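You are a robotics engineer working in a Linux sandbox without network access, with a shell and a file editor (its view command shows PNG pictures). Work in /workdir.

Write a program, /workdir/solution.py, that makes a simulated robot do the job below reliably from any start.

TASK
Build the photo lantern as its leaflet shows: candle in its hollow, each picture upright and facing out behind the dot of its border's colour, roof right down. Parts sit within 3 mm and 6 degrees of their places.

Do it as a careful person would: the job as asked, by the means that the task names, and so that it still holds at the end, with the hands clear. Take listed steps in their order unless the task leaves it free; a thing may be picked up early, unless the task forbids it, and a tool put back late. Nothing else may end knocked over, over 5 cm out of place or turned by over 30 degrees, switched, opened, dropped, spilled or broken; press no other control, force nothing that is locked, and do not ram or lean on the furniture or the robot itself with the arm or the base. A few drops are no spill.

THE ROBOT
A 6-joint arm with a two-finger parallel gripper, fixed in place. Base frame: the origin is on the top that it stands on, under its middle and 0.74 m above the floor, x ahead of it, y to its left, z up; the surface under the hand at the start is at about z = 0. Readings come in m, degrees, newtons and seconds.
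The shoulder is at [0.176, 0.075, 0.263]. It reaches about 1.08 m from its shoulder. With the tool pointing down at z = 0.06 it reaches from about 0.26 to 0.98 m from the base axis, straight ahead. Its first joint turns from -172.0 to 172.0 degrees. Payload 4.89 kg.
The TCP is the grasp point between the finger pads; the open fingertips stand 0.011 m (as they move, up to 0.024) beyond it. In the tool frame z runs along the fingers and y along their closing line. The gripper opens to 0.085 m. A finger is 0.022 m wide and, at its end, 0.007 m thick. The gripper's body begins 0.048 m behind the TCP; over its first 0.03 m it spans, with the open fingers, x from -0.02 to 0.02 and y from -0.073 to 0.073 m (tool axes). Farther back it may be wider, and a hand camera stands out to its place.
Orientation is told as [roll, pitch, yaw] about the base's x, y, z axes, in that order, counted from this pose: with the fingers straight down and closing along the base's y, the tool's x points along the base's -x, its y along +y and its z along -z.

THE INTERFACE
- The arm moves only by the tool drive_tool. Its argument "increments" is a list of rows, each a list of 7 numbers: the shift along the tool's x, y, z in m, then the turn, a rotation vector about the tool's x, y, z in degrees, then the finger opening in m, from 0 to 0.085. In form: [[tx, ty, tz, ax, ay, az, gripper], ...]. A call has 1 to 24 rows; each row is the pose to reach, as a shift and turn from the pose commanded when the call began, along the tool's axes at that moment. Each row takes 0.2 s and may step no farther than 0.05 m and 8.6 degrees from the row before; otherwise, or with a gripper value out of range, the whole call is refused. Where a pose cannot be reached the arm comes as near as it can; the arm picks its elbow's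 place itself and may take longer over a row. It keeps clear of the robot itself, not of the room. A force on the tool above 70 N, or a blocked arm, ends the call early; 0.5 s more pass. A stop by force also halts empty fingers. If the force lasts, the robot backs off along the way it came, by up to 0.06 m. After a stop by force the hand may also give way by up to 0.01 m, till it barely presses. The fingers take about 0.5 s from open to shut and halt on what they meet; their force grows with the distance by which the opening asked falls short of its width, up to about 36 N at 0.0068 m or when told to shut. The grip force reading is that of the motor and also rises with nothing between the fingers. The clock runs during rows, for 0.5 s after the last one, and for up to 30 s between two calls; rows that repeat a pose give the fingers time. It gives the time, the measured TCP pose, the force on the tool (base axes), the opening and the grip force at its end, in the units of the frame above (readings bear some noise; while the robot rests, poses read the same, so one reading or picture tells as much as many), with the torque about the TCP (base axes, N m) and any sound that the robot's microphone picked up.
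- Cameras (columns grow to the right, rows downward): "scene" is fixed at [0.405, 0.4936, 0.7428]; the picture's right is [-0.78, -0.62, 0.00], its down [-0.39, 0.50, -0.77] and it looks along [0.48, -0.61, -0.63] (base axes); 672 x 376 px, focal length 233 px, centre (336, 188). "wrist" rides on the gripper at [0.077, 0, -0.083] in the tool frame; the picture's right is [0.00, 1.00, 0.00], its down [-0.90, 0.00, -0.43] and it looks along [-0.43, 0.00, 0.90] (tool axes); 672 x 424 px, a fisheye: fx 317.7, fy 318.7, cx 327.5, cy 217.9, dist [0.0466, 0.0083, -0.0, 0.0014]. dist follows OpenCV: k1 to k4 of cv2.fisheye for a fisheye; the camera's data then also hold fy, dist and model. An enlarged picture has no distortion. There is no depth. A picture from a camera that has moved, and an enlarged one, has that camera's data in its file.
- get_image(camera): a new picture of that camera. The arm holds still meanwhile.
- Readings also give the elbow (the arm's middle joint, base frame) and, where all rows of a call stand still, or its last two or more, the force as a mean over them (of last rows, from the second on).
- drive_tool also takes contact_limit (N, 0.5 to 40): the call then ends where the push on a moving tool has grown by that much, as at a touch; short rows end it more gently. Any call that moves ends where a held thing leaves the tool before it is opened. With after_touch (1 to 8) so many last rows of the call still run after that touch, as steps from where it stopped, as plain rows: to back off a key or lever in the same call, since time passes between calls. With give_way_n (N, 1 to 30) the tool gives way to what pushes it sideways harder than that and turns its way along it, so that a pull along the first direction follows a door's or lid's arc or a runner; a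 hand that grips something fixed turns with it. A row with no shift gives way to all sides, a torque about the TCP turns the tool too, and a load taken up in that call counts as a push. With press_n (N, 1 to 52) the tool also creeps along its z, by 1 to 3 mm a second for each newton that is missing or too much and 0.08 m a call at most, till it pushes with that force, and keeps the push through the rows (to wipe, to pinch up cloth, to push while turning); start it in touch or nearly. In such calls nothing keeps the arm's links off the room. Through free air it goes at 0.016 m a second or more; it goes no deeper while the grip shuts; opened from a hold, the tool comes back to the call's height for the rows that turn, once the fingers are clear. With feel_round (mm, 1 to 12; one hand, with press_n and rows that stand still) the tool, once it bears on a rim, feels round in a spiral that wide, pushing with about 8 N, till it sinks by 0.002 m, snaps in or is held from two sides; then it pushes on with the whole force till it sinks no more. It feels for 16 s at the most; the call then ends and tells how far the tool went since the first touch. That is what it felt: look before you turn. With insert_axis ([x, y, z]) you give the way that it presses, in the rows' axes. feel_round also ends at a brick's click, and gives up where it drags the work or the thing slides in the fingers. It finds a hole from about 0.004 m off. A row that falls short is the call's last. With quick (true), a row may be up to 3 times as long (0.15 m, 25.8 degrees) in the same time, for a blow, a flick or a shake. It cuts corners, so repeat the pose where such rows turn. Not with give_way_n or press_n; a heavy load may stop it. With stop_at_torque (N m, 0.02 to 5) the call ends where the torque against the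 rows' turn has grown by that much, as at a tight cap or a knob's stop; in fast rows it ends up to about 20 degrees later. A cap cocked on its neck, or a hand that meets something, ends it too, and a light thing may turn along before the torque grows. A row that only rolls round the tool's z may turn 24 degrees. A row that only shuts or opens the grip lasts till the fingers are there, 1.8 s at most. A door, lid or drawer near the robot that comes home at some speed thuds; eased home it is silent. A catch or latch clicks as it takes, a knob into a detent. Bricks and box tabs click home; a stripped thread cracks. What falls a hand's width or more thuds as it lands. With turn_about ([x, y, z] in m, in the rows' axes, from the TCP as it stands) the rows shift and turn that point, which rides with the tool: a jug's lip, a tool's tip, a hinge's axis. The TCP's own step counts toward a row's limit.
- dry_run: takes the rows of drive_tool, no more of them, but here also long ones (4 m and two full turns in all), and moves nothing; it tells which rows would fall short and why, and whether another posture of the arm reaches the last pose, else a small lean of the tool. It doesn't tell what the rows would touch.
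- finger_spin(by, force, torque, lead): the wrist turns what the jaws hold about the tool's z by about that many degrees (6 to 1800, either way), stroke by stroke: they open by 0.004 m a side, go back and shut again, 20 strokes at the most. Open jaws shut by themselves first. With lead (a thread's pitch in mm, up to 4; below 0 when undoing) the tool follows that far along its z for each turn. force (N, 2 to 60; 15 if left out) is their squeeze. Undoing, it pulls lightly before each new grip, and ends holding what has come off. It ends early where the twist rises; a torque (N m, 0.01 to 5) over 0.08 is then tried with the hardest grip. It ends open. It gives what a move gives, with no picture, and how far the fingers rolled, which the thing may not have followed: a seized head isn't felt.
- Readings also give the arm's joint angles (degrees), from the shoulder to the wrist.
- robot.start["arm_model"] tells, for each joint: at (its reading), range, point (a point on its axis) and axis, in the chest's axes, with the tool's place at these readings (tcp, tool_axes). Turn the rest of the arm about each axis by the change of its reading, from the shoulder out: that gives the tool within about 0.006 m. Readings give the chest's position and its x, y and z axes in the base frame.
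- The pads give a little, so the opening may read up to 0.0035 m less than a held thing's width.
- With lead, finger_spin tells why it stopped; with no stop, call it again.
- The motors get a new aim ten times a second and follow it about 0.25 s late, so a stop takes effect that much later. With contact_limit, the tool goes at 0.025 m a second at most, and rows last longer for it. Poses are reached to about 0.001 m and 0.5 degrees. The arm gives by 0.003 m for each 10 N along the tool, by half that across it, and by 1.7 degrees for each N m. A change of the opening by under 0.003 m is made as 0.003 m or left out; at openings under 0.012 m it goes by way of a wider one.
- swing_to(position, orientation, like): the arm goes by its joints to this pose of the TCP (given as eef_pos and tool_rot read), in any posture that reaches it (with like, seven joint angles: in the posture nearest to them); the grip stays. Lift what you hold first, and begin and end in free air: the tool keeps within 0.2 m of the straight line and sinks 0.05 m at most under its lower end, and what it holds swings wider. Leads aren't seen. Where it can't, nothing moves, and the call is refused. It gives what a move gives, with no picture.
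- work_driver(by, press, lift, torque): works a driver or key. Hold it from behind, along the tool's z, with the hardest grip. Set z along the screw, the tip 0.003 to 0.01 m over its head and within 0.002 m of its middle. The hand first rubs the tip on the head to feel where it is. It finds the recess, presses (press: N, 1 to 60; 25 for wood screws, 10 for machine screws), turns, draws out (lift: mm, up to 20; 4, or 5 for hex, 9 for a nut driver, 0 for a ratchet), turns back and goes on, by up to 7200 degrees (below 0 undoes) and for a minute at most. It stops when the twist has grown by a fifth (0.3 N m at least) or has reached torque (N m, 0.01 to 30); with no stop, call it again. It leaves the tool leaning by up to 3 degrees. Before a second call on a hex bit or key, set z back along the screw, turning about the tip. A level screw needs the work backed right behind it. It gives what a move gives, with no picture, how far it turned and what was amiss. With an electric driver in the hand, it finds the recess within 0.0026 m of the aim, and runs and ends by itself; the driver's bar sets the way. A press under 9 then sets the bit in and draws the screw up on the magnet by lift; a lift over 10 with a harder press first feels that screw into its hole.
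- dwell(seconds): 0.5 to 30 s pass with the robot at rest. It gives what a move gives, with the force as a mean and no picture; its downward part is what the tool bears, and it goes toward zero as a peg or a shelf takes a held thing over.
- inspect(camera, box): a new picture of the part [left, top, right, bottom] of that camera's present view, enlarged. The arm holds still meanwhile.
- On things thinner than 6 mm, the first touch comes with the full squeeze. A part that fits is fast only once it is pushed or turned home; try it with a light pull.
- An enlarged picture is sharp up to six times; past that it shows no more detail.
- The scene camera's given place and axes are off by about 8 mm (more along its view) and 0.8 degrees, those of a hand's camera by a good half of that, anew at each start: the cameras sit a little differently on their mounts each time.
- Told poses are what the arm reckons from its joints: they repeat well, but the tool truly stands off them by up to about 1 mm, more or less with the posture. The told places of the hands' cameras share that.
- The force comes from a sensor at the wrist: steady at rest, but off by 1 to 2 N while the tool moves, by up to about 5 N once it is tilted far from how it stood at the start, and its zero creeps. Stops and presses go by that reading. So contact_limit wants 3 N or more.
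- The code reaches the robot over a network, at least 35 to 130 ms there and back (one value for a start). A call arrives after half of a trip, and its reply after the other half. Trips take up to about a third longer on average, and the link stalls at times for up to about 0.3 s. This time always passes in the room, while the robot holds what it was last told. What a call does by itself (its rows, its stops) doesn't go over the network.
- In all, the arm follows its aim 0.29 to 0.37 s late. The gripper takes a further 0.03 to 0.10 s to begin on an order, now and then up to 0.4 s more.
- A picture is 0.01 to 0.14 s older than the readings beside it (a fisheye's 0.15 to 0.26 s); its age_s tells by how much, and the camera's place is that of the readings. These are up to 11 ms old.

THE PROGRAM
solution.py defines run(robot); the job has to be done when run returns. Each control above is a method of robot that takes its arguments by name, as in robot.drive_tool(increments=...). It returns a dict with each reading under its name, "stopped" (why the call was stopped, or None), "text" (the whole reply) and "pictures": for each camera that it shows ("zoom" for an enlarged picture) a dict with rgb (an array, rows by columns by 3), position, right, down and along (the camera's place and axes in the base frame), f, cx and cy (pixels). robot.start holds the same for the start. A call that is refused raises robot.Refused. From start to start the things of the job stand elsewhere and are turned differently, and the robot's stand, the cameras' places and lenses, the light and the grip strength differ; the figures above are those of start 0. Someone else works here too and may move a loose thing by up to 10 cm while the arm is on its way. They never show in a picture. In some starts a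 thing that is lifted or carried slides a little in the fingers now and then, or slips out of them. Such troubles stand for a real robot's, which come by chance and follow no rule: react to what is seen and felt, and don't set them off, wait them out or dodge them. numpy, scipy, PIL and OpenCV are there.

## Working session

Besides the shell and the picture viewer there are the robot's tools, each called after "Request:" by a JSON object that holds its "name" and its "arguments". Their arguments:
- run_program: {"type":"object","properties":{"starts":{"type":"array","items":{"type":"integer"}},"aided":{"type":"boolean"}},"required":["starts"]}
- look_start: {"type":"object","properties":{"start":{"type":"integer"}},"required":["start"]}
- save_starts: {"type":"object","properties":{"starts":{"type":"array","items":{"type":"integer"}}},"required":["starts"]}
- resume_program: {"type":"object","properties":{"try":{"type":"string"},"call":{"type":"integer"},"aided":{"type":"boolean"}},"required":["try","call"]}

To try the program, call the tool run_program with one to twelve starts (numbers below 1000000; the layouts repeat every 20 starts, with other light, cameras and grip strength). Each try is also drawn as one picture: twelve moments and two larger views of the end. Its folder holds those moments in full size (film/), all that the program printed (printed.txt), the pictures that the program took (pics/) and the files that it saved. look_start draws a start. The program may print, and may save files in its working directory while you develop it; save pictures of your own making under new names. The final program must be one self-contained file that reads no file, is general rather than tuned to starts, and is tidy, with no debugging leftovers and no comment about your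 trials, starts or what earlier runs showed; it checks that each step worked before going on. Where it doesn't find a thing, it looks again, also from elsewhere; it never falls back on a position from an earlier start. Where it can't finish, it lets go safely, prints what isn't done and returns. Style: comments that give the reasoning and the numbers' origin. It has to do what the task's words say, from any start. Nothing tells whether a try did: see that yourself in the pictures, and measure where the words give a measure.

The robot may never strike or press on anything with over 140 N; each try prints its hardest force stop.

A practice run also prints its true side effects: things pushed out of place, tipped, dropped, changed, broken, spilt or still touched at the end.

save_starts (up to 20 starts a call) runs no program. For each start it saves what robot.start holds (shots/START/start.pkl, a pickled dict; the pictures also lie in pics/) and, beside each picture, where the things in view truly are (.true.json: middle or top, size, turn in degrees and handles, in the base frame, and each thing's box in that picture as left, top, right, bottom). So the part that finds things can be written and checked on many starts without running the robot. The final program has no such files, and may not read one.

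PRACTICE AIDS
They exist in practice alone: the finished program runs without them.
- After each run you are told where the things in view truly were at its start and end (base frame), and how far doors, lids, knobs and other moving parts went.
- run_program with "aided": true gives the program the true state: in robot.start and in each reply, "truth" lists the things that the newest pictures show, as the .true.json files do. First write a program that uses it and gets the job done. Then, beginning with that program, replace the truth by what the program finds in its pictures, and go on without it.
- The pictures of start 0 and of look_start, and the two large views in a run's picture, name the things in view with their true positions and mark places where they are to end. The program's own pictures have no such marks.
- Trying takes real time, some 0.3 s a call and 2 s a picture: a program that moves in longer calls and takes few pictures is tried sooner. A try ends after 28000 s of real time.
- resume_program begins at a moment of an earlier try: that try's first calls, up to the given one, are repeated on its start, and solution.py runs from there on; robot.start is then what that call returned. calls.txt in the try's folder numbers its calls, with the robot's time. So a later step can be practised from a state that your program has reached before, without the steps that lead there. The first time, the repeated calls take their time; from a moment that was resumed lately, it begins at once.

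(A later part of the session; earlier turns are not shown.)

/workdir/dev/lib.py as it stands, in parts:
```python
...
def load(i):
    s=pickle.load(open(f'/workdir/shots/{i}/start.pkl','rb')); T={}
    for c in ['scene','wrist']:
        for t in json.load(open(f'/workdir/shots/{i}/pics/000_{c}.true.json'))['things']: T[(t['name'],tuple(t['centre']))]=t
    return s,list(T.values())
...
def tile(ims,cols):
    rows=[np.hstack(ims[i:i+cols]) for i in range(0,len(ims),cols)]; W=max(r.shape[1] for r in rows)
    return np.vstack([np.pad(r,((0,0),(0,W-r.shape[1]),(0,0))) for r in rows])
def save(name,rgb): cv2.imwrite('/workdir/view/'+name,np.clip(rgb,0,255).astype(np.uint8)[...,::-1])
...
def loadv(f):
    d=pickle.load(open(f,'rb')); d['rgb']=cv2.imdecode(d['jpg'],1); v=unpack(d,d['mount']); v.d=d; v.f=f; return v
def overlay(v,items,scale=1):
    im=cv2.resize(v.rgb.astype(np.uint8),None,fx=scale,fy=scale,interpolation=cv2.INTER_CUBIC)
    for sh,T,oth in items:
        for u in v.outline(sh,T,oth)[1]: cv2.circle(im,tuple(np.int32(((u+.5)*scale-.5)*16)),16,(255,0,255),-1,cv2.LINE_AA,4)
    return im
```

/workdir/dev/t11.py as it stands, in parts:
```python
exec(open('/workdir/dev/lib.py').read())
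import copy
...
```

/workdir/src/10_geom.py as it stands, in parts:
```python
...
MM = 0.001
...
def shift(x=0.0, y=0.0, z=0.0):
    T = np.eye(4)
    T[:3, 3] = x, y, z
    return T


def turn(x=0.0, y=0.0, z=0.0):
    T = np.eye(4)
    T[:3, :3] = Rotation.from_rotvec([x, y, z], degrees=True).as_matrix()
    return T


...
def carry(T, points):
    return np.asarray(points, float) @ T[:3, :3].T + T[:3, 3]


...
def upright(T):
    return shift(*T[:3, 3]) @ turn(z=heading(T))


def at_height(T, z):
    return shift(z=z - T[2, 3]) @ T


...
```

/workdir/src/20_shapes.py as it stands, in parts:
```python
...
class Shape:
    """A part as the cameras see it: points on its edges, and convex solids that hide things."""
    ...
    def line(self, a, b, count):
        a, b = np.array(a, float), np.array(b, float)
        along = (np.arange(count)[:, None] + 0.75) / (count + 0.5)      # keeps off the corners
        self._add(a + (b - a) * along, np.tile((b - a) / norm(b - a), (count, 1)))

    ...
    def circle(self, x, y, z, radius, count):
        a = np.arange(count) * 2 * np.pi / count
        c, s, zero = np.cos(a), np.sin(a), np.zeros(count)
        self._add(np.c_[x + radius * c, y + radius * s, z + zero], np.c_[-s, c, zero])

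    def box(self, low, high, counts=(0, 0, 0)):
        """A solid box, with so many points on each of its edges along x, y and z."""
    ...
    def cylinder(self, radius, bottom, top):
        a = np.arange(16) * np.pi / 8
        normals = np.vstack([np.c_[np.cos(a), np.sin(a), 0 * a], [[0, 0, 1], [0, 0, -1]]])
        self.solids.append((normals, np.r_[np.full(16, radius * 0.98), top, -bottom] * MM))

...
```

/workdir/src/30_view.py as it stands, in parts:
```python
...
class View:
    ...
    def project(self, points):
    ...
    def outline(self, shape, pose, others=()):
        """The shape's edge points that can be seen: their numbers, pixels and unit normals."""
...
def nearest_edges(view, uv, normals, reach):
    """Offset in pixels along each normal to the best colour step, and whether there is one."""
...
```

```bash
cd /workdir; cat dev/debug.py; cat dev/x2.py; cat dev/lib.py; cat dev/m.py; cat runs/021_start2/log.txt | tail -40
```

```text
# ======== development hooks ========
import pickle,sys,traceback,base64
np.set_printoptions(suppress=True,linewidth=200,precision=2)
_log=open('log.txt','w'); _st=dict(n=0,b=None,clock=0,depth=0,calls=0,truth=None,last={})
def LOG(*a): print('%6.1f'%_st['clock'],*a,file=_log); _log.flush()
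_names={id(v):k for k,v in list(globals().items()) if isinstance(v,Shape)}
_ims={}
def _draw(view,shape,pose,others):
    if not hasattr(view,'tag'): view.tag='x'
    im=_ims.setdefault(view.tag,view.rgb[...,::-1].astype(np.uint8).copy())
    for u in view.outline(shape,pose,others)[1]: cv2.circle(im,tuple(np.int32(u*16)),14,(255,0,255),-1,cv2.LINE_AA,4)
    cv2.imwrite('v%s.jpg'%view.tag,im,[cv2.IMWRITE_JPEG_QUALITY,85])
_TN={'candle':'candle','post':'post','blue':'lake','orange':'sunset','green':'daisy','red':'poppy','roof':'roof'}
def _truth_held():
    b=_st['b']; T=_st['truth']
    if not(T and b and b.held and b.grip is not None): return
    c=[t for t in T if _TN[b.held.name.split()[0]] in t['name']]
    if not c: return
    t=min(c,key=lambda t:norm(np.array(t['centre'])-b.arm.pose[:3,3])); h={'candle':.0175,'post':.05,'roof':.0335}.get(b.held.name.split()[0],.049)
    P=b.arm.pose@b.grip; d=(np.array(t['centre'])-carry(P,[0,0,h]))@b.arm.pose[:3,:3]*1000
    LOG('       TRUTH held %s: centre in tool'%b.held.name,(np.array(t['centre'])-b.arm.pose[:3,3])@b.arm.pose[:3,:3]*1000,'minus belief',d,'tilt',t['tilt'],'(belief %.1f)'%lean(P),'dyaw %.1f'%wrap(t['yaw']-heading(P),90))
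class _Proxy:
    def __init__(s,r): s._r=r; s.start=r.start; s.Refused=r.Refused
    def __getattr__(s,n):
        f=getattr(s._r,n)
        def g(**k):
            r=f(**k); _st['calls']+=1
            if 'clock' in r: _st['clock']=r['clock']
            if r.get('truth') and r.get('pictures'):
                _st['truth']=r['truth']
                for t in r['truth']:
                    if 'post' in t['name'] or 'pane' in t['name']: continue
                    o=_st['last'].get(t['name']); _st['last'][t['name']]=t; b=_st['b']
                    if o and norm(np.subtract(o['centre'],t['centre']))>.003 and not(b and b.held and _TN[b.held.name.split()[0]] in t['name']): LOG('       TRUTH moved',t['name'],o['centre'],o['yaw'],'->',t['centre'],t['yaw'],t['tilt'])
            return r
        return g
_wv=Cameras.wrist_view
def wv(self,p):
    v=_wv(self,p); _st['n']+=1; v.tag='%03d'%_st['n']; _ims.clear(); b=_st['b']
    cv2.imwrite('v%s.jpg'%v.tag,p['rgb'][...,::-1],[cv2.IMWRITE_JPEG_QUALITY,85])
    pickle.dump(dict(jpg=cv2.imencode('.jpg',p['rgb'],[cv2.IMWRITE_JPEG_QUALITY,97,cv2.IMWRITE_JPEG_SAMPLING_FACTOR,cv2.IMWRITE_JPEG_SAMPLING_FACTOR_444])[1],tool=v.tool,focal=v.focal,centre=v.centre,dist=v.dist,width=self.arm.width,mount=self.mount,truth=_st['truth'],state=b and _state(b),by=[sys._getframe(k).f_code.co_name for k in range(1,5)]),open('v%s.pkl'%v.tag,'wb')); _truth_held(); return v
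Cameras.wrist_view=wv
def _wrapfit(f,name):
    def g(view,shape,guess,*a,**k):
        _st['depth']+=1
        try: pose,share=f(view,shape,guess,*a,**k)
        finally: _st['depth']-=1
        if not _st['depth']:
            g0=guess[0] if name=='match' else guess; a2=a[1:] if name=='match' else a
            oth=a2[1] if len(a2)>1 else (); ax=a2[2] if len(a2)>2 and a2[2] is not None else g0
            d=to_steps(between(ax,pose@np.linalg.inv(g0)@ax))
            LOG('   ',name,getattr(view,'tag',''),sys._getframe(1).f_code.co_name,_names.get(id(shape)),d,'share %.2f'%share,'n',len(view.outline(shape,pose,oth)[0])); _draw(view,shape,pose,oth)
        return pose,share
    return g
fit=_wrapfit(fit,'fit'); match=_wrapfit(match,'match')
_drive=Arm.drive
def drive(self,poses,**o):
    r=_drive(self,poses,**o); l=self.reading
    extra=[x for x in l['text'].split('\n') if 'sound' in x or 'heard' in x or 'went' in x]
    if r or o or extra: LOG('      drive',sys._getframe(2).f_code.co_name,o,'left',to_steps(between(self.pose,poses[-1])),'F',l['force'],'w',l['grip_width'],(r or '')[:110].replace('the force on the tool changed by as much as was asked','touch').split('; the com')[0],extra)
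    return r
Arm.drive=drive
_SIMPLE=(np.ndarray,int,float,str,bool,type(None),np.floating)
def _state(b):
    keep=lambda o:{k:v for k,v in o.__dict__.items() if isinstance(v,_SIMPLE)}
    return dict(builder=keep(b),cameras=keep(b.cameras),arm=keep(b.arm),parts=[keep(p) for p in b.parts],held=b.parts.index(b.held) if b.held else None,lens={k:(v if k!='rgb' else np.zeros(v.shape[:2]+(0,),np.uint8)) for k,v in b.cameras.lens.items()})
def _wrapm(name):
    f=getattr(Builder,name,None)
    if f is None: return
    def g(self,*a,**k):
        _st['b']=self; LOG(name,*[x.name for x in a if isinstance(x,Part)],'(call %d)'%_st['calls'] if name in('install','regroup') else '')
        if name in('install','regroup'): pickle.dump(_state(self),open('state%d.pkl'%_st['calls'],'wb'))
        if name=='lower': LOG('    aim error',to_steps(between(self.seat(a[0]),self.arm.pose@self.grip)))
        try: r=f(self,*a,**k)
        except Trouble as e: LOG('  !! TROUBLE in',name,e,'at',to_steps(self.arm.pose)[:3]); raise
        if name=='lower': LOG('    height %.1f'%(self.height(a[0])*1000),to_steps(between(self.seat(a[0]),self.arm.pose@self.grip)))
        if name=='pick': LOG('    grip',to_steps(self.grip)[:3],'w',self.arm.width,'lean %.1f'%(180-lean(self.arm.pose)),'j7',self.arm.reading['joint angles'][-1])
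        if name=='calibrate': LOG('    mount',to_steps(between(self.cameras.told_mount,self.cameras.mount)),'base',to_steps(self.base))
        if name=='survey': LOG('    base',to_steps(self.base),[(p.name,None if p.pose is None else to_steps(p.pose).round().astype(int).tolist()) for p in self.parts if p.built is None])
        return r
    setattr(Builder,name,g)
for _n in 'find_base calibrate survey install pick place lower let_go check regroup put_down press_home'.split(): _wrapm(_n)
_RESUME=None
#RESUME#
_run=run
def run(robot):
    robot=_Proxy(robot)
    if _RESUME:
        S=pickle.loads(base64.b64decode(_RESUME[1])); _st['calls']=_RESUME[0]; robot.start=dict(robot._r.dwell(seconds=0.5),pictures=dict(wrist=S['lens'])); _st['calls']+=1
        def prepare(b):
            b.__dict__.update(S['builder']); b.cameras.__dict__.update(S['cameras']); b.arm.__dict__.update(S['arm'])
            for p,d in zip(b.parts,S['parts']): p.__dict__.update(d)
            b.held=None if S['held'] is None else b.parts[S['held']]; _st['b']=b
        Builder.prepare=prepare
    globals().get('experiment',_run)(robot)
def experiment(robot):
    b=Builder(robot); b.prepare(); arm=b.arm; part=b.parts[-1]
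    grasp=b.choose_grasp(part); arm.opening=part.opening
    arm.travel(at_height(part.pose@grasp,.25)); b.locate(part,True)
    for k,roll in enumerate((-55,55)):
        g=part.pose@shift(z=.04)@turn(z=heading(arm.pose@DOWN)-heading(part.pose))@DOWN@turn(x=roll)@shift(z=-.16)
        if arm.spin_to(g) is not None:
            arm.travel(g); b.close_up(carry(part.pose,[0,0,.035]),.065); arm.go(at_height(g,.3))
    arm.travel(shift(z=.05)@part.pose@grasp); b.locate(part,False)
    for dz in (0,-.012):
        tool=shift(z=dz)@part.pose@grasp
        arm.line(tool,step=.005,contact_limit=6); arm.settle(tool); arm.fingers(0)
        b.held,b.grip=part,between(arm.pose,part.pose); home=arm.pose; LOG('closed',dz,arm.width,arm.reading['force'],arm.reading['grasp_force'])
        look=lambda t:(LOG(t,arm.width,arm.reading['force']),b.close_up(carry(arm.pose@b.grip,[0,0,.03]),.085))
        look('closed')
        arm.go(shift(z=.025)@arm.pose,step=.006); look('lifted')
        arm.rise(); look('risen')
        arm.travel(at_height(b.tool_at(part,0,0),.3)); look('there')
        arm.travel(shift(z=.02)@home); look('back')
        arm.line(shift(z=-.003)@home,step=.003,contact_limit=5); b.let_go(part); b.locate(part,True)
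import glob,pickle,json,sys,time
for _f in sorted(glob.glob('/workdir/src/[1-8]*.py')): exec(compile(open(_f).read(),_f,'exec'))
np.set_printoptions(suppress=True,linewidth=170,precision=2)
def picpose(p):
    T=np.eye(4); u,_,v=np.linalg.svd(np.array([p['right'],p['down'],p['along']]).T); T[:3,:3]=u@v; T[:3,3]=p['position']; return T
def load(i):
    s=pickle.load(open(f'/workdir/shots/{i}/start.pkl','rb')); T={}
    for c in ['scene','wrist']:
        for t in json.load(open(f'/workdir/shots/{i}/pics/000_{c}.true.json'))['things']: T[(t['name'],tuple(t['centre']))]=t
    return s,list(T.values())
def named(T,n): return [t for t in T if n in t['name']]
def tile(ims,cols):
    rows=[np.hstack(ims[i:i+cols]) for i in range(0,len(ims),cols)]; W=max(r.shape[1] for r in rows)
    return np.vstack([np.pad(r,((0,0),(0,W-r.shape[1]),(0,0))) for r in rows])
def save(name,rgb): cv2.imwrite('/workdir/view/'+name,np.clip(rgb,0,255).astype(np.uint8)[...,::-1])
TOLD=shift(0.077, 0, -0.0835) @ turn(y=-25.5) @ turn(z=90)
def unpack(d,mount=None):
    mount=TOLD if mount is None else mount
    p=dict(rgb=d['rgb'],f=d['focal'][0],fy=d['focal'][1],cx=d['centre'][0],cy=d['centre'][1],dist=d['dist'],model='fisheye' if d['dist'] is not None else None)
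    return View(p,d['tool']@mount,[(hand_shape(d['width']),d['tool'])],d['tool'])
def datas():
    for f in sorted(glob.glob('/workdir/runs/01[23]_*/data.pkl'),key=lambda f:int(f.split('start')[1].split('/')[0])):
        D=pickle.load(open(f,'rb')); D['truth']=list({(t['name'],tuple(t['centre'])):t for t in D['truth']}.values()); D['n']=int(f.split('start')[1].split('/')[0]); yield D
def loadv(f):
    d=pickle.load(open(f,'rb')); d['rgb']=cv2.imdecode(d['jpg'],1); v=unpack(d,d['mount']); v.d=d; v.f=f; return v
def overlay(v,items,scale=1):
    im=cv2.resize(v.rgb.astype(np.uint8),None,fx=scale,fy=scale,interpolation=cv2.INTER_CUBIC)
    for sh,T,oth in items:
        for u in v.outline(sh,T,oth)[1]: cv2.circle(im,tuple(np.int32(((u+.5)*scale-.5)*16)),16,(255,0,255),-1,cv2.LINE_AA,4)
    return im
import sys,cv2,glob,numpy as np
# usage: m.py out cols height files...
out,cols,h=sys.argv[1],int(sys.argv[2]),int(sys.argv[3])
fs=sys.argv[4:]
ims=[]
for f in fs:
    im=cv2.imread(f); s=h/im.shape[0]
    im=cv2.resize(im,None,fx=s,fy=s,interpolation=cv2.INTER_CUBIC if s>1 else cv2.INTER_AREA)
    cv2.putText(im,f.split('/')[-1][:-4],(4,18),0,0.6,(0,0,255),2)
    ims.append(im)
rows=[np.hstack(ims[i:i+cols]) for i in range(0,len(ims),cols)]
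W=max(r.shape[1] for r in rows)
cv2.imwrite(out,np.vstack([np.pad(r,((0,0),(0,W-r.shape[1]),(0,0))) for r in rows]))
 446.6     match 001 locate ROOF [ 0.07  1.98 -1.02 -0.07  0.    0.18] share 0.78 n 160
 446.6     fit 001 locate ROOF [ 0.   -0.02 -0.12 -0.12  0.   -0.  ] share 0.79 n 160
 458.9     match 003 locate ROOF [-0.16  0.04  0.3  -0.06 -0.01 -0.03] share 0.72 n 148
 461.8       drive experiment {'contact_limit': 6} left [ 0.09  0.08  0.14 -0.01 -0.15 -0.05] F [-0.7, 0.2, -0.5] w 0.054  []
 463.2 closed 0 0.0316 [-0.3, 0.7, -0.8] 24.4
 463.2 closed 0.0316 [-0.3, 0.7, -0.8]
 463.2        TRUTH held roof: centre in tool [-0.    0.25 27.4 ] minus belief [ 0.14  0.12 -1.34] tilt 0 (belief 0.3) dyaw -0.2
 465.2 lifted 0.0316 [-0.6, 0.4, -1.4]
 465.2        TRUTH held roof: centre in tool [-0.25  0.15 28.2 ] minus belief [-0.11  0.02 -0.54] tilt 0 (belief 0.4) dyaw -0.2
 467.3 risen 0.0316 [-0.3, 0.2, -1.5]
 467.3        TRUTH held roof: centre in tool [-4.2   1.74 28.11] minus belief [-4.06  1.61 -0.63] tilt 11 (belief 0.3) dyaw -3.2
 470.7 there 0.0316 [-0.6, 0.2, -0.7]
 470.7        TRUTH held roof: centre in tool [-4.41  1.39 27.89] minus belief [-4.27  1.26 -0.85] tilt 10 (belief 0.1) dyaw -2.8
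 476.7 back 0.028 [3.9, -12.1, 7.1]
 476.7        TRUTH held roof: centre in tool [13.45 -0.2  13.46] minus belief [ 13.6   -0.33 -15.28] tilt 91 (belief 0.7) dyaw 3.1
 477.9       drive experiment {'contact_limit': 5} left [ 6.28  0.61 26.05 -0.8   0.21  0.8 ] F [1.5, -3.6, -0.9] w 0.028 stopped in row 2: touch []
 477.9 let_go roof 
 481.0        TRUTH moved lantern roof [0.195, -0.244, 0.08] 4.0 -> [0.209, -0.275, 0.04] 87.0 127
 481.0     match 009 locate ROOF [-12.   -13.36   0.18  -0.01  -0.     0.11] share 0.18 n 157
 481.0     fit 009 locate ROOF [ 0.01 -0.    0.02 -0.01 -0.    0.02] share 0.19 n 157
```

View /workdir/runs/021_start2/film.png

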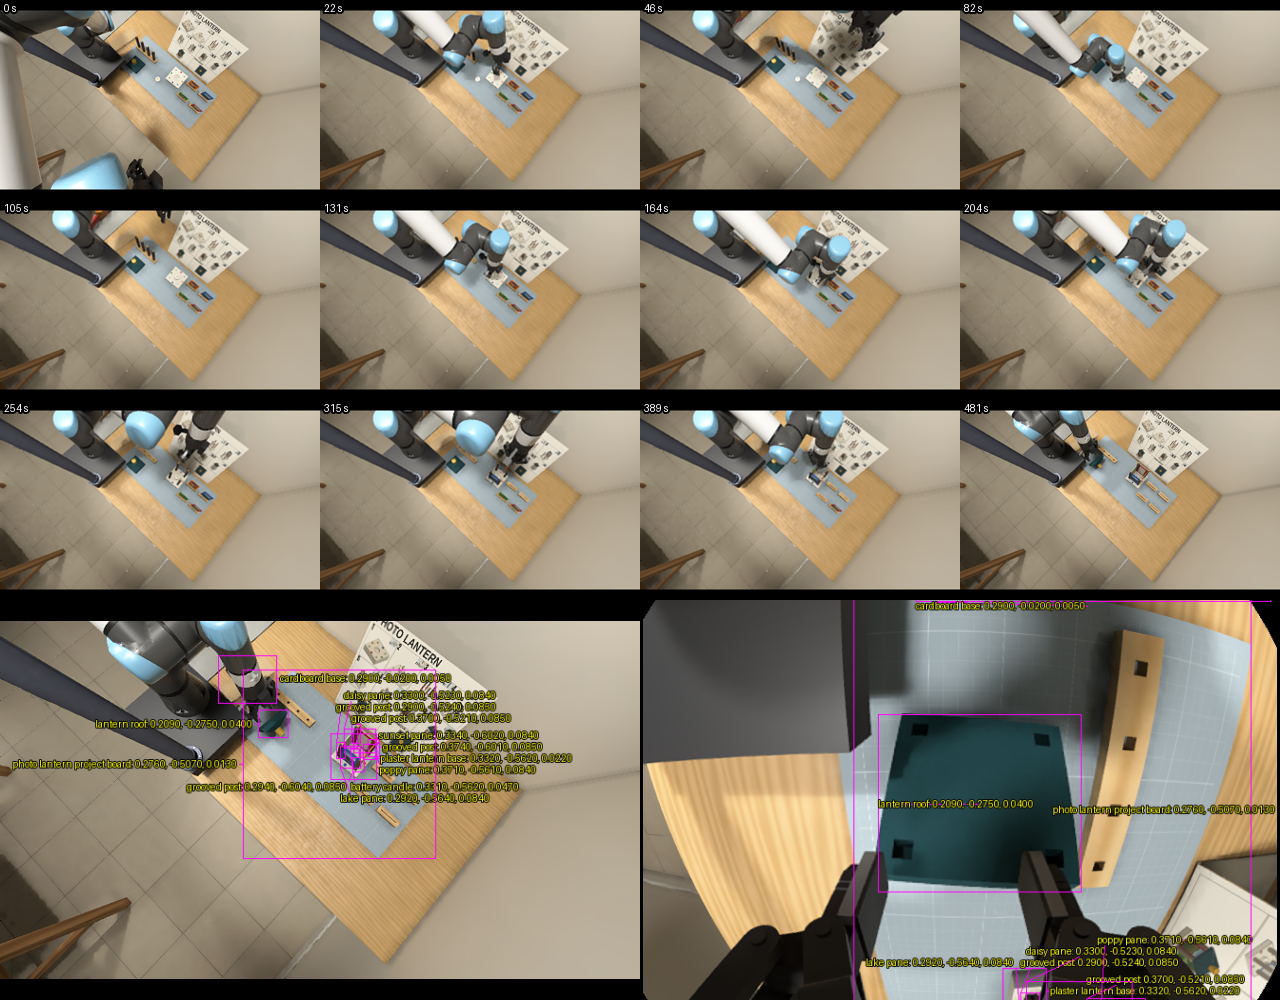

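```bash
cd /workdir; python3 dev/m.py view/m1.png 3 420 runs/021_start2/v00[1-9].jpg && ls -la view/m1.png; ls runs/021_start2/film
```

```text
-rw-r--r-- 1 agent agent 2166680 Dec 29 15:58 view/m1.png
00_0s.png
01_22s.png
02_46s.png
03_82s.png
04_105s.png
05_131s.png
06_164s.png
07_204s.png
08_254s.png
09_315s.png
10_389s.png
11_481s.png
```

View /workdir/view/m1.png

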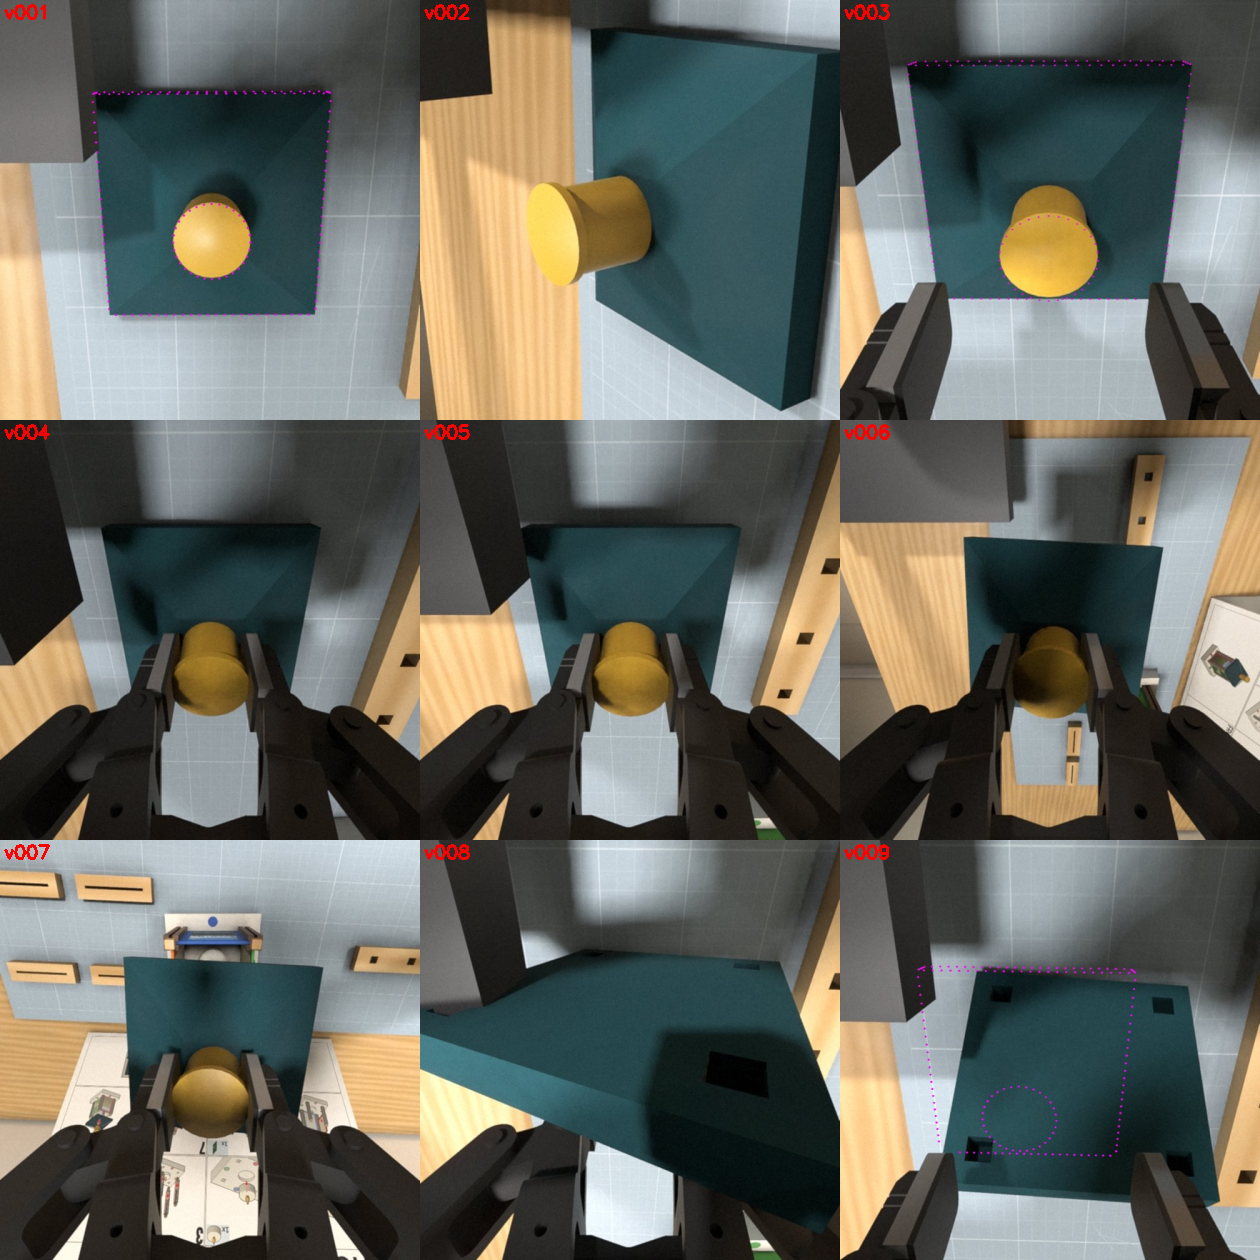

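```bash
cd /workdir; cat > dev/t12.py <<'E'
exec(open('/workdir/dev/lib.py').read())
for n in (1,2,3,4,5,6,9):
    v=loadv('runs/021_start2/v%03d.pkl'%n); print(n,v.size,v.eye, v.dist)
ims=[]
for n in (1,3,4,5,6,9):
    v=loadv('runs/021_start2/v%03d.pkl'%n)
    im=np.clip((v.rgb/255)**0.55*255,0,255).astype(np.uint8)[:340,:340].copy()
    im=cv2.resize(im,None,fx=1.25,fy=1.25)
    for k in range(0,340,50):
        cv2.line(im,(int(k*1.25),0),(int(k*1.25),8),(255,0,0)); cv2.line(im,(0,int(k*1.25)),(8,int(k*1.25)),(255,0,0))
        cv2.putText(im,str(k),(int(k*1.25),20),0,.35,(255,0,0)); cv2.putText(im,str(k),(10,int(k*1.25)),0,.35,(255,0,0))
    ims.append(im)
save('m1.png',tile(ims,3))
E
python3 dev/t12.py; cat start0/pics/000_scene.json | head -c 600; python3 -c "
import pickle
s=pickle.load(open('/workdir/shots/2/start.pkl','rb')); print(s.keys()); print(s['arm_model'])"
```

```text
1 [672 672] [ 0.2  -0.18  0.33] None
2 [672 672] [ 0.39 -0.18  0.18] None
3 [672 672] [ 0.2  -0.18  0.2 ] None
4 [672 672] [ 0.2  -0.18  0.15] None
5 [672 672] [ 0.2  -0.18  0.17] None
6 [672 672] [ 0.2  -0.18  0.38] None
9 [672 672] [ 0.2  -0.18  0.22] None
{"position": [0.405, 0.4936, 0.7428], "right": [-0.7842, -0.6205, 0.0], "down": [-0.3928, 0.4965, -0.7741], "along": [0.4803, -0.607, -0.6331], "f": 232.9, "cx": 336.0, "cy": 188.0, "age_s": 0.098}dict_keys(['stopped', 'text', 'clock', 'eef_pos', 'tool_rot', 'force', 'wrist_torque', 'grip_width', 'grasp_force', 'joint angles', 'elbow', 'chest position', 'chest axes', 'pictures', 'arm_model'])
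{'at': [-114.37, 42.18, 0.0, 46.4, 88.59, 90.0, -114.4], 'range': [[-170.0, 170.0], [-95.0, 112.0], [0.0, 0.0], [2.0, 164.0], [-66.0, 273.0], [-170.0, 170.0], [-175.0, 175.0]], 'point': [[0.06, 0.0, 0.0], [0.1857, -0.0569, 0.0], [0.1857, -0.0569, 0.0], [-0.0514, -0.2628, 0.315], [-0.2131, -0.6198, 0.3247], [-0.0974, -0.6722, 0.3247], [-0.1387, -0.7633, 0.2247]], 'axis': [[0.0, 0.0, 1.0], [0.9109, -0.4127, 0.0], [0.0, 0.0, 0.0], [0.9109, -0.4127, 0.0], [-0.9109, 0.4127, 0.0], [0.4127, 0.9109, -0.0002], [-0.0001, -0.0002, -1.0]], 'slides': [False, False, False, False, False, False, False], 'tcp': [-0.1387, -0.7633, 0.0827], 'tool_axes': [[-1.0, -0.0005, 0.0001], [-0.0005, 1.0, -0.0002], [-0.0001, -0.0002, -1.0]]}
```

View /workdir/view/m1.png

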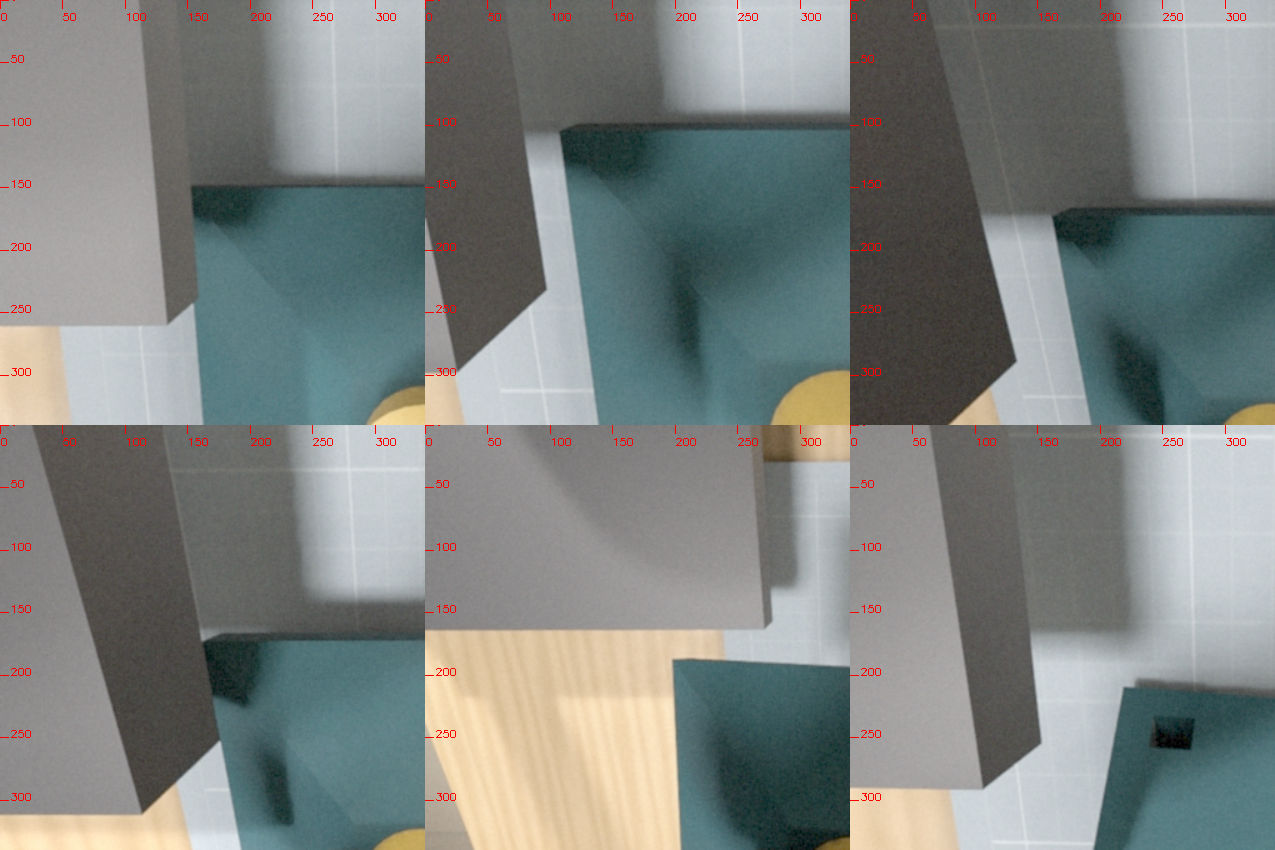

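```bash
cd /workdir; cat > dev/t12.py <<'E'
exec(open('/workdir/dev/lib.py').read())
V={n:loadv('runs/021_start2/v%03d.pkl'%n) for n in (1,2,3,4,5,6,9)}
def tri(o):
    r=least_squares(lambda p:np.concatenate([V[n].project(p)-np.array(u)/1.25 for n,u in o.items()]),[.15,-.2,.08]); return r.x*1000,r.fun
print('top',tri({1:(167,325),3:(457-425,373),5:(141,814-425),6:(765-425,629-425),9:(983-850,789-425)}))
print('bot',tri({1:(198,300),3:(547-425,290),4:(1017-850,361),5:(220,740-425),6:(772-425,621-425),9:(1042-850,743-425)}))
# where the parts start, all layouts
for i in range(20):
    s,T=load(i); o=[]
    for t in T:
        if abs(t['centre'][0])<.3 and abs(t['centre'][1])<.32: o.append((t['name'],np.round(t['centre'],3).tolist(),t.get('yaw')))
    print(i,o)
E
python3 dev/t12.py
```

```text
top (array([ 151.37, -215.73,  101.94]), array([-0.5 , -0.61,  0.51,  0.07,  0.41,  0.79, -1.2 , -0.19, -0.27, -0.27]))
bot (array([ 150.81, -216.24,   66.8 ]), array([-1.06, -1.5 , -0.  , -0.15,  1.54,  1.34,  0.04,  0.19, -0.19, -0.12, -0.62,  0.07]))
0 [('poppy pane', [0.241, -0.186, 0.058], -135.0)]
1 [('daisy pane', [0.259, -0.302, 0.058], -180.0), ('poppy pane', [0.139, -0.302, 0.058], -180.0)]
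2 [('lantern roof', [0.196, -0.252, 0.043], -90.0)]
3 [('poppy pane', [0.241, -0.186, 0.058], -135.0)]
4 [('poppy pane', [0.241, -0.186, 0.058], -135.0)]
5 [('daisy pane', [0.255, -0.301, 0.058], 180.0), ('poppy pane', [0.135, -0.301, 0.058], 180.0)]
6 [('daisy pane', [0.281, -0.297, 0.058], -179.0), ('poppy pane', [0.161, -0.3, 0.058], -179.0)]
7 [('daisy pane', [0.279, -0.298, 0.058], -179.0), ('poppy pane', [0.159, -0.301, 0.058], -179.0)]
8 [('daisy pane', [0.259, -0.302, 0.058], -180.0), ('poppy pane', [0.139, -0.302, 0.058], -180.0)]
9 [('lake pane', [0.287, -0.303, 0.058], -135.0), ('daisy pane', [0.291, -0.137, 0.058], -135.0), ('poppy pane', [0.206, -0.222, 0.058], -135.0)]
10 [('daisy pane', [0.262, -0.253, 0.058], 180.0), ('poppy pane', [0.142, -0.253, 0.058], 180.0)]
11 [('lake pane', [0.299, -0.288, 0.058], -135.0), ('poppy pane', [0.218, -0.206, 0.058], -135.0)]
12 [('daisy pane', [0.267, -0.299, 0.058], -179.0), ('poppy pane', [0.147, -0.301, 0.058], -179.0)]
13 [('daisy pane', [0.267, -0.297, 0.058], -179.0), ('poppy pane', [0.148, -0.3, 0.058], -179.0)]
14 [('lantern roof', [0.213, -0.269, 0.043], 19.0)]
15 [('daisy pane', [0.263, -0.296, 0.058], -180.0), ('poppy pane', [0.143, -0.296, 0.058], -180.0)]
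16 [('daisy pane', [0.264, -0.3, 0.058], -180.0), ('poppy pane', [0.144, -0.301, 0.058], -180.0)]
17 [('daisy pane', [0.264, -0.293, 0.058], -180.0), ('poppy pane', [0.144, -0.293, 0.058], -180.0)]
18 [('daisy pane', [0.282, -0.298, 0.058], 179.0), ('poppy pane', [0.162, -0.296, 0.058], 179.0)]
19 [('lake pane', [0.287, -0.303, 0.058], -135.0), ('daisy pane', [0.291, -0.137, 0.058], -135.0), ('poppy pane', [0.206, -0.222, 0.058], -135.0)]
```

```bash
cd /workdir; grep -n "install roof" -A42 runs/020_start0/log.txt | cut -c1-210 | head -60; grep -h "check " runs/020_start*/log.txt | grep -v "^ *[0-9.]* check" | awk '{print $5, $(NF-2), $NF}' | sort | awk '{a[$1]=a[$1]" "$2"/"$3} END{for(k in a) print k, a[k]}'
```

```text
292: 418.0 install roof (call 375)
293- 418.0 pick roof 
294- 426.0     match 082 locate ROOF [ 1.08  2.6   0.11 -0.03 -0.12 -0.03] share 0.84 n 184
295- 426.0     fit 082 locate ROOF [ 0.02 -0.02 -0.06 -0.04 -0.09  0.  ] share 0.85 n 184
296- 429.8     match 083 locate ROOF [-1.25 -0.25  0.15  0.04 -0.02 -0.02] share 0.80 n 148
297- 434.6       drive pick {'contact_limit': 6} left [-0.24  0.    0.01  0.23 -0.33  0.04] F [-0.4, -0.3, 0.2] w 0.054  []
298- 438.9     grip [-0.13  0.   62.32] w 0.0316 lean 0.4 j7 -34.0
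299- 438.9 place roof 
300- 444.4        TRUTH held roof: centre in tool [ 0.42 -0.08 27.1 ] minus belief [ 0.65 -0.08 -1.72] tilt 0 (belief 0.3) dyaw -3.9
301- 444.4     match 084 locate_held ROOF [ 3.07 -0.22 -3.07  0.15  6.02  0.15] share 0.48 n 114
302- 444.4        TRUTH held roof: centre in tool [-0.31  0.6  27.1 ] minus belief [-6.17  0.9   1.49] tilt 0 (belief 6.2) dyaw -3.8
303- 444.4     match 085 locate_base BASE [ 0.32 -0.41  0.01  0.   -0.    0.02] share 1.00 n 35
304- 446.2        TRUTH held roof: centre in tool [-0.53 -0.24 27.14] minus belief [-6.4   0.05  1.52] tilt 6 (belief 0.5) dyaw -3.8
305- 446.2     match 086 locate_held ROOF [-1.79  0.14  2.15 -0.27 -4.71 -0.2 ] share 0.51 n 111
306- 446.2        TRUTH held roof: centre in tool [-0.53 -0.24 27.14] minus belief [-2.48 -0.2  -1.02] tilt 6 (belief 5.0) dyaw -4.1
307- 446.2     match 087 locate_base BASE [-0.05  0.11  0.27  0.    0.   -0.03] share 1.00 n 45
308- 446.2     fit 087 locate_posts POST [-0.01  0.05 -0.   -0.24 -0.13  0.1 ] share 0.99 n 89
309- 446.2     fit 087 locate_posts POST [ 0.03  0.02  0.   -0.19 -0.14 -0.16] share 0.91 n 89
310- 446.2     fit 087 locate_posts POST [-0.  0.  0. -0. -0. -0.] share 0.00 n 0
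311- 446.2     fit 087 locate_posts POST [-0.  0.  0.  0. -0.  0.] share 0.00 n 0
312- 450.2 lower roof 
313- 450.2     aim error [  0.21  -0.4   14.72   0.07  -0.11 -90.12]
314- 451.9       drive lower {'contact_limit': 5} left [ 1.   -0.26 17.2   0.   -0.1   0.  ] F [0.2, -0.5, 0.6] w 0.0312 stopped in row 5: touch []
315- 451.9     height 9.2 [  0.47  -0.87   9.23   0.15  -0.03 -90.12]
316- 451.9        TRUTH held roof: centre in tool [ 0.65  0.   26.49] minus belief [-1.3   0.05 -1.67] tilt 0 (belief 0.1) dyaw -4.0
317- 451.9     match 088 locate_held ROOF [ 2.94 -0.1  -2.24  0.17 -1.19  0.05] share 0.46 n 112
318- 454.5        TRUTH held roof: centre in tool [ 0.94 -0.02 26.89] minus belief [-3.36  0.2   0.94] tilt 1 (belief 0.2) dyaw -3.9
319- 454.5     match 089 locate_held ROOF [ 0.57  0.05 -0.5  -0.11  0.58  0.29] share 0.54 n 113
320- 454.5        TRUTH held roof: centre in tool [ 0.94 -0.02 26.89] minus belief [-4.19  0.08  1.49] tilt 1 (belief 0.4) dyaw -3.6
321- 454.5     match 090 locate_base BASE [ 0.17  0.01 -0.16 -0.    0.    0.02] share 1.00 n 43
322- 454.5     fit 090 locate_posts POST [-0.02 -0.   -0.   -0.02 -0.03 -0.13] share 1.00 n 33
323- 454.5     fit 090 locate_posts POST [ 0.01  0.04 -0.   -0.05 -0.01  0.11] share 0.96 n 27
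324- 454.5     fit 090 locate_posts POST [-0.  0.  0.  0.  0. -0.] share 0.00 n 0
325- 454.5     fit 090 locate_posts POST [-0.  0. -0. -0. -0. -0.] share 0.00 n 0
326- 457.4 lower roof 
327- 457.4     aim error [  0.04  -0.15  14.49   0.1   -0.31 -89.98]
328- 458.9       drive lower {'contact_limit': 5} left [ 1.13 -0.25 19.97  0.    0.   -0.  ] F [0.2, -0.6, 0.9] w 0.0312 stopped in row 4: touch []
329- 458.9     height 12.0 [  0.22  -0.93  11.99   0.1   -0.31 -89.98]
330- 458.9        TRUTH held roof: centre in tool [ 0.22  0.68 26.4 ] minus belief [-4.92  0.78  1.  ] tilt 0 (belief 0.3) dyaw -3.1
331- 458.9     match 091 locate_held ROOF [-1.02 -0.01  0.86  0.1  -1.41 -0.21] share 0.50 n 112
332- 476.4       drive g {'press_n': 8, 'feel_round': 3} left [ 0.37  1.99  0.1  -0.02  0.2  -0.9 ] F [0.5, 0.2, 7.7] w 0.0312  ['the tool went since the first touch: [-0.0016, -0.002, 0.0001]']
333- 478.8        TRUTH held roof: centre in tool [ 0.28  0.02 27.2 ] minus belief [-3.21  0.19  0.82] tilt 2 (belief 0.1) dyaw -3.9
334- 478.8     match 092 locate_held ROOF [-0.01  0.   -0.05 -0.25  0.21  0.33] share 0.48 n 112
--
372: 546.5 install roof (call 455)
373- 546.5 place roof 
374- 553.4        TRUTH held roof: centre in tool [-0.34  0.82 36.92] minus belief [-2.4   0.74 10.44] tilt 2 (belief 0.1) dyaw -8.2
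375- 553.4     match 102 locate_held ROOF [-2.49  0.12 11.55  0.1   2.94  0.07] share 0.40 n 112
376- 553.4        TRUTH held roof: centre in tool [-0.3   0.81 35.92] minus belief [-1.21  0.65 -1.97] tilt 2 (belief 2.9) dyaw -8.1
377- 553.4     match 103 locate_base BASE [ 7.37  2.88  0.06 -0.   -0.   -0.87] share 0.24 n 41
378- 553.4   !! TROUBLE in place the base isn't where it was at [ 548.1 -146.4  299.9]
379- 553.4   !! TROUBLE in install the base isn't where it was at [ 548.1 -146.4  299.9]
380- 553.4 regroup (call 463)
381- 553.4 survey 
382- 557.6        TRUTH held roof: centre in tool [-0.82  0.18 36.3 ] minus belief [-1.74  0.02 -1.59] tilt 1 (belief 0.3) dyaw -8.0
383- 561.0        TRUTH held roof: centre in tool [-0.96  0.29 39.8 ] minus belief [-1.88  0.13  1.92] tilt 1 (belief 0.3) dyaw -8.3
384- 564.4        TRUTH held roof: centre in tool [-0.93  0.1  40.5 ] minus belief [-1.85 -0.06  2.61] tilt 1 (belief 0.6) dyaw -7.6
385- 567.9        TRUTH held roof: centre in tool [-1.36  0.15 39.8 ] minus belief [-2.28 -0.01  1.91] tilt 0 (belief 0.8) dyaw -8.4
386- 567.9     base [473.11  11.07  35.18   0.     0.    42.  ] [('roof', [603, 244, 9, 0, 0, 45])]
387: 567.9 install roof (call 479)
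ROOF  0.79/156 0.85/155
CANDLE  0.95/40 0.95/40 1.00/40 1.00/40
POST  0.83/154 0.83/172 0.84/170 0.88/170 0.88/172 0.89/158 0.91/161 0.91/165 0.92/151 0.92/165 0.92/165 0.92/168 0.92/169 0.92/171 0.93/165 0.96/161
PANE  0.50/62 0.67/61 0.78/63 0.81/62 0.82/61 0.82/62 0.83/60 0.83/62 0.84/63 0.85/62 0.86/63 0.86/63 0.88/60 0.88/65 0.90/60 1.00/64
```

```bash
cd /workdir; cat > dev/t12.py <<'E'
exec(open('/workdir/dev/lib.py').read())
V={n:loadv('runs/021_start2/v%03d.pkl'%n) for n in (1,2,3,4)}
print([t for t in V[1].d['truth'] if 'roof' in t['name']])
def mk(p):
    h,t,top,r,lip,rn,zn=p
    s=Shape(); s.box((-h,-h,0),(h,h,t),(24,24,4)); s.cylinder(rn,t,top-lip); s.cylinder(r,top-lip,top)
    s.circle(0,0,top,r,48); s.circle(0,0,top-lip,r,48); s.circle(0,0,zn,rn,48); return s
P0=[pp for pp in V[3].d['state']['parts']][-1]['pose']; P0=at_height(upright(P0),.009)
p=np.array([54,14,67,16,4,14,36.]); x=np.zeros(3)
for reach in (14,8,5,3,2,2):
    S=mk(p); T=P0@shift(x[0]*MM,x[1]*MM)@turn(z=x[2]); obs=[]
    for v in V.values():
        i,uv,nn=v.outline(S,T); off,ok=nearest_edges(v,uv,nn,reach); obs.append((v,i[ok],nn[ok],((uv*nn).sum(1)+off)[ok]))
    def f(q):
        S=mk(q[:7]); T=P0@shift(q[7]*MM,q[8]*MM)@turn(z=q[9])
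        return np.concatenate([(v.project(carry(T,S.points[i]))*nn).sum(1)-g for v,i,nn,g in obs])
    r=least_squares(f,np.r_[p,x],loss='cauchy',f_scale=reach/3); p,x=r.x[:7],r.x[7:]; print(r.x,np.median(abs(r.fun)))
save('m1.png',tile([overlay(v,[(mk(p),P0@shift(x[0]*MM,x[1]*MM)@turn(z=x[2]),())]) for v in V.values()],2))
E
python3 dev/t12.py
```

```text
[{'name': 'lantern roof', 'centre': [0.196, -0.252, 0.043], 'size': [0.108, 0.108, 0.067], 'yaw': -90.0, 'tilt': 0, 'foot_top_z': [0.009, 0.076]}]
[54.   13.05 64.26 15.95  0.73 13.77 35.42 -0.09  0.52  0.13] 0.8937892313236802
[54.04 13.05 63.64 16.02 -0.04 13.85 35.44 -0.1   0.43  0.12] 0.7655476604656712
[54.05 13.11 63.6  16.04  0.   13.9  35.46 -0.09  0.36  0.12] 0.6352764793228403
[54.02 13.19 63.57 16.05  0.   13.93 35.45 -0.08  0.26  0.1 ] 0.5189517083433088
[54.01 13.21 63.5  16.05  0.   13.98 35.43 -0.09  0.16  0.04] 0.3877257777174634
[54.   13.21 63.49 16.06  0.   14.01 35.44 -0.09  0.15  0.01] 0.3647154010125746
```

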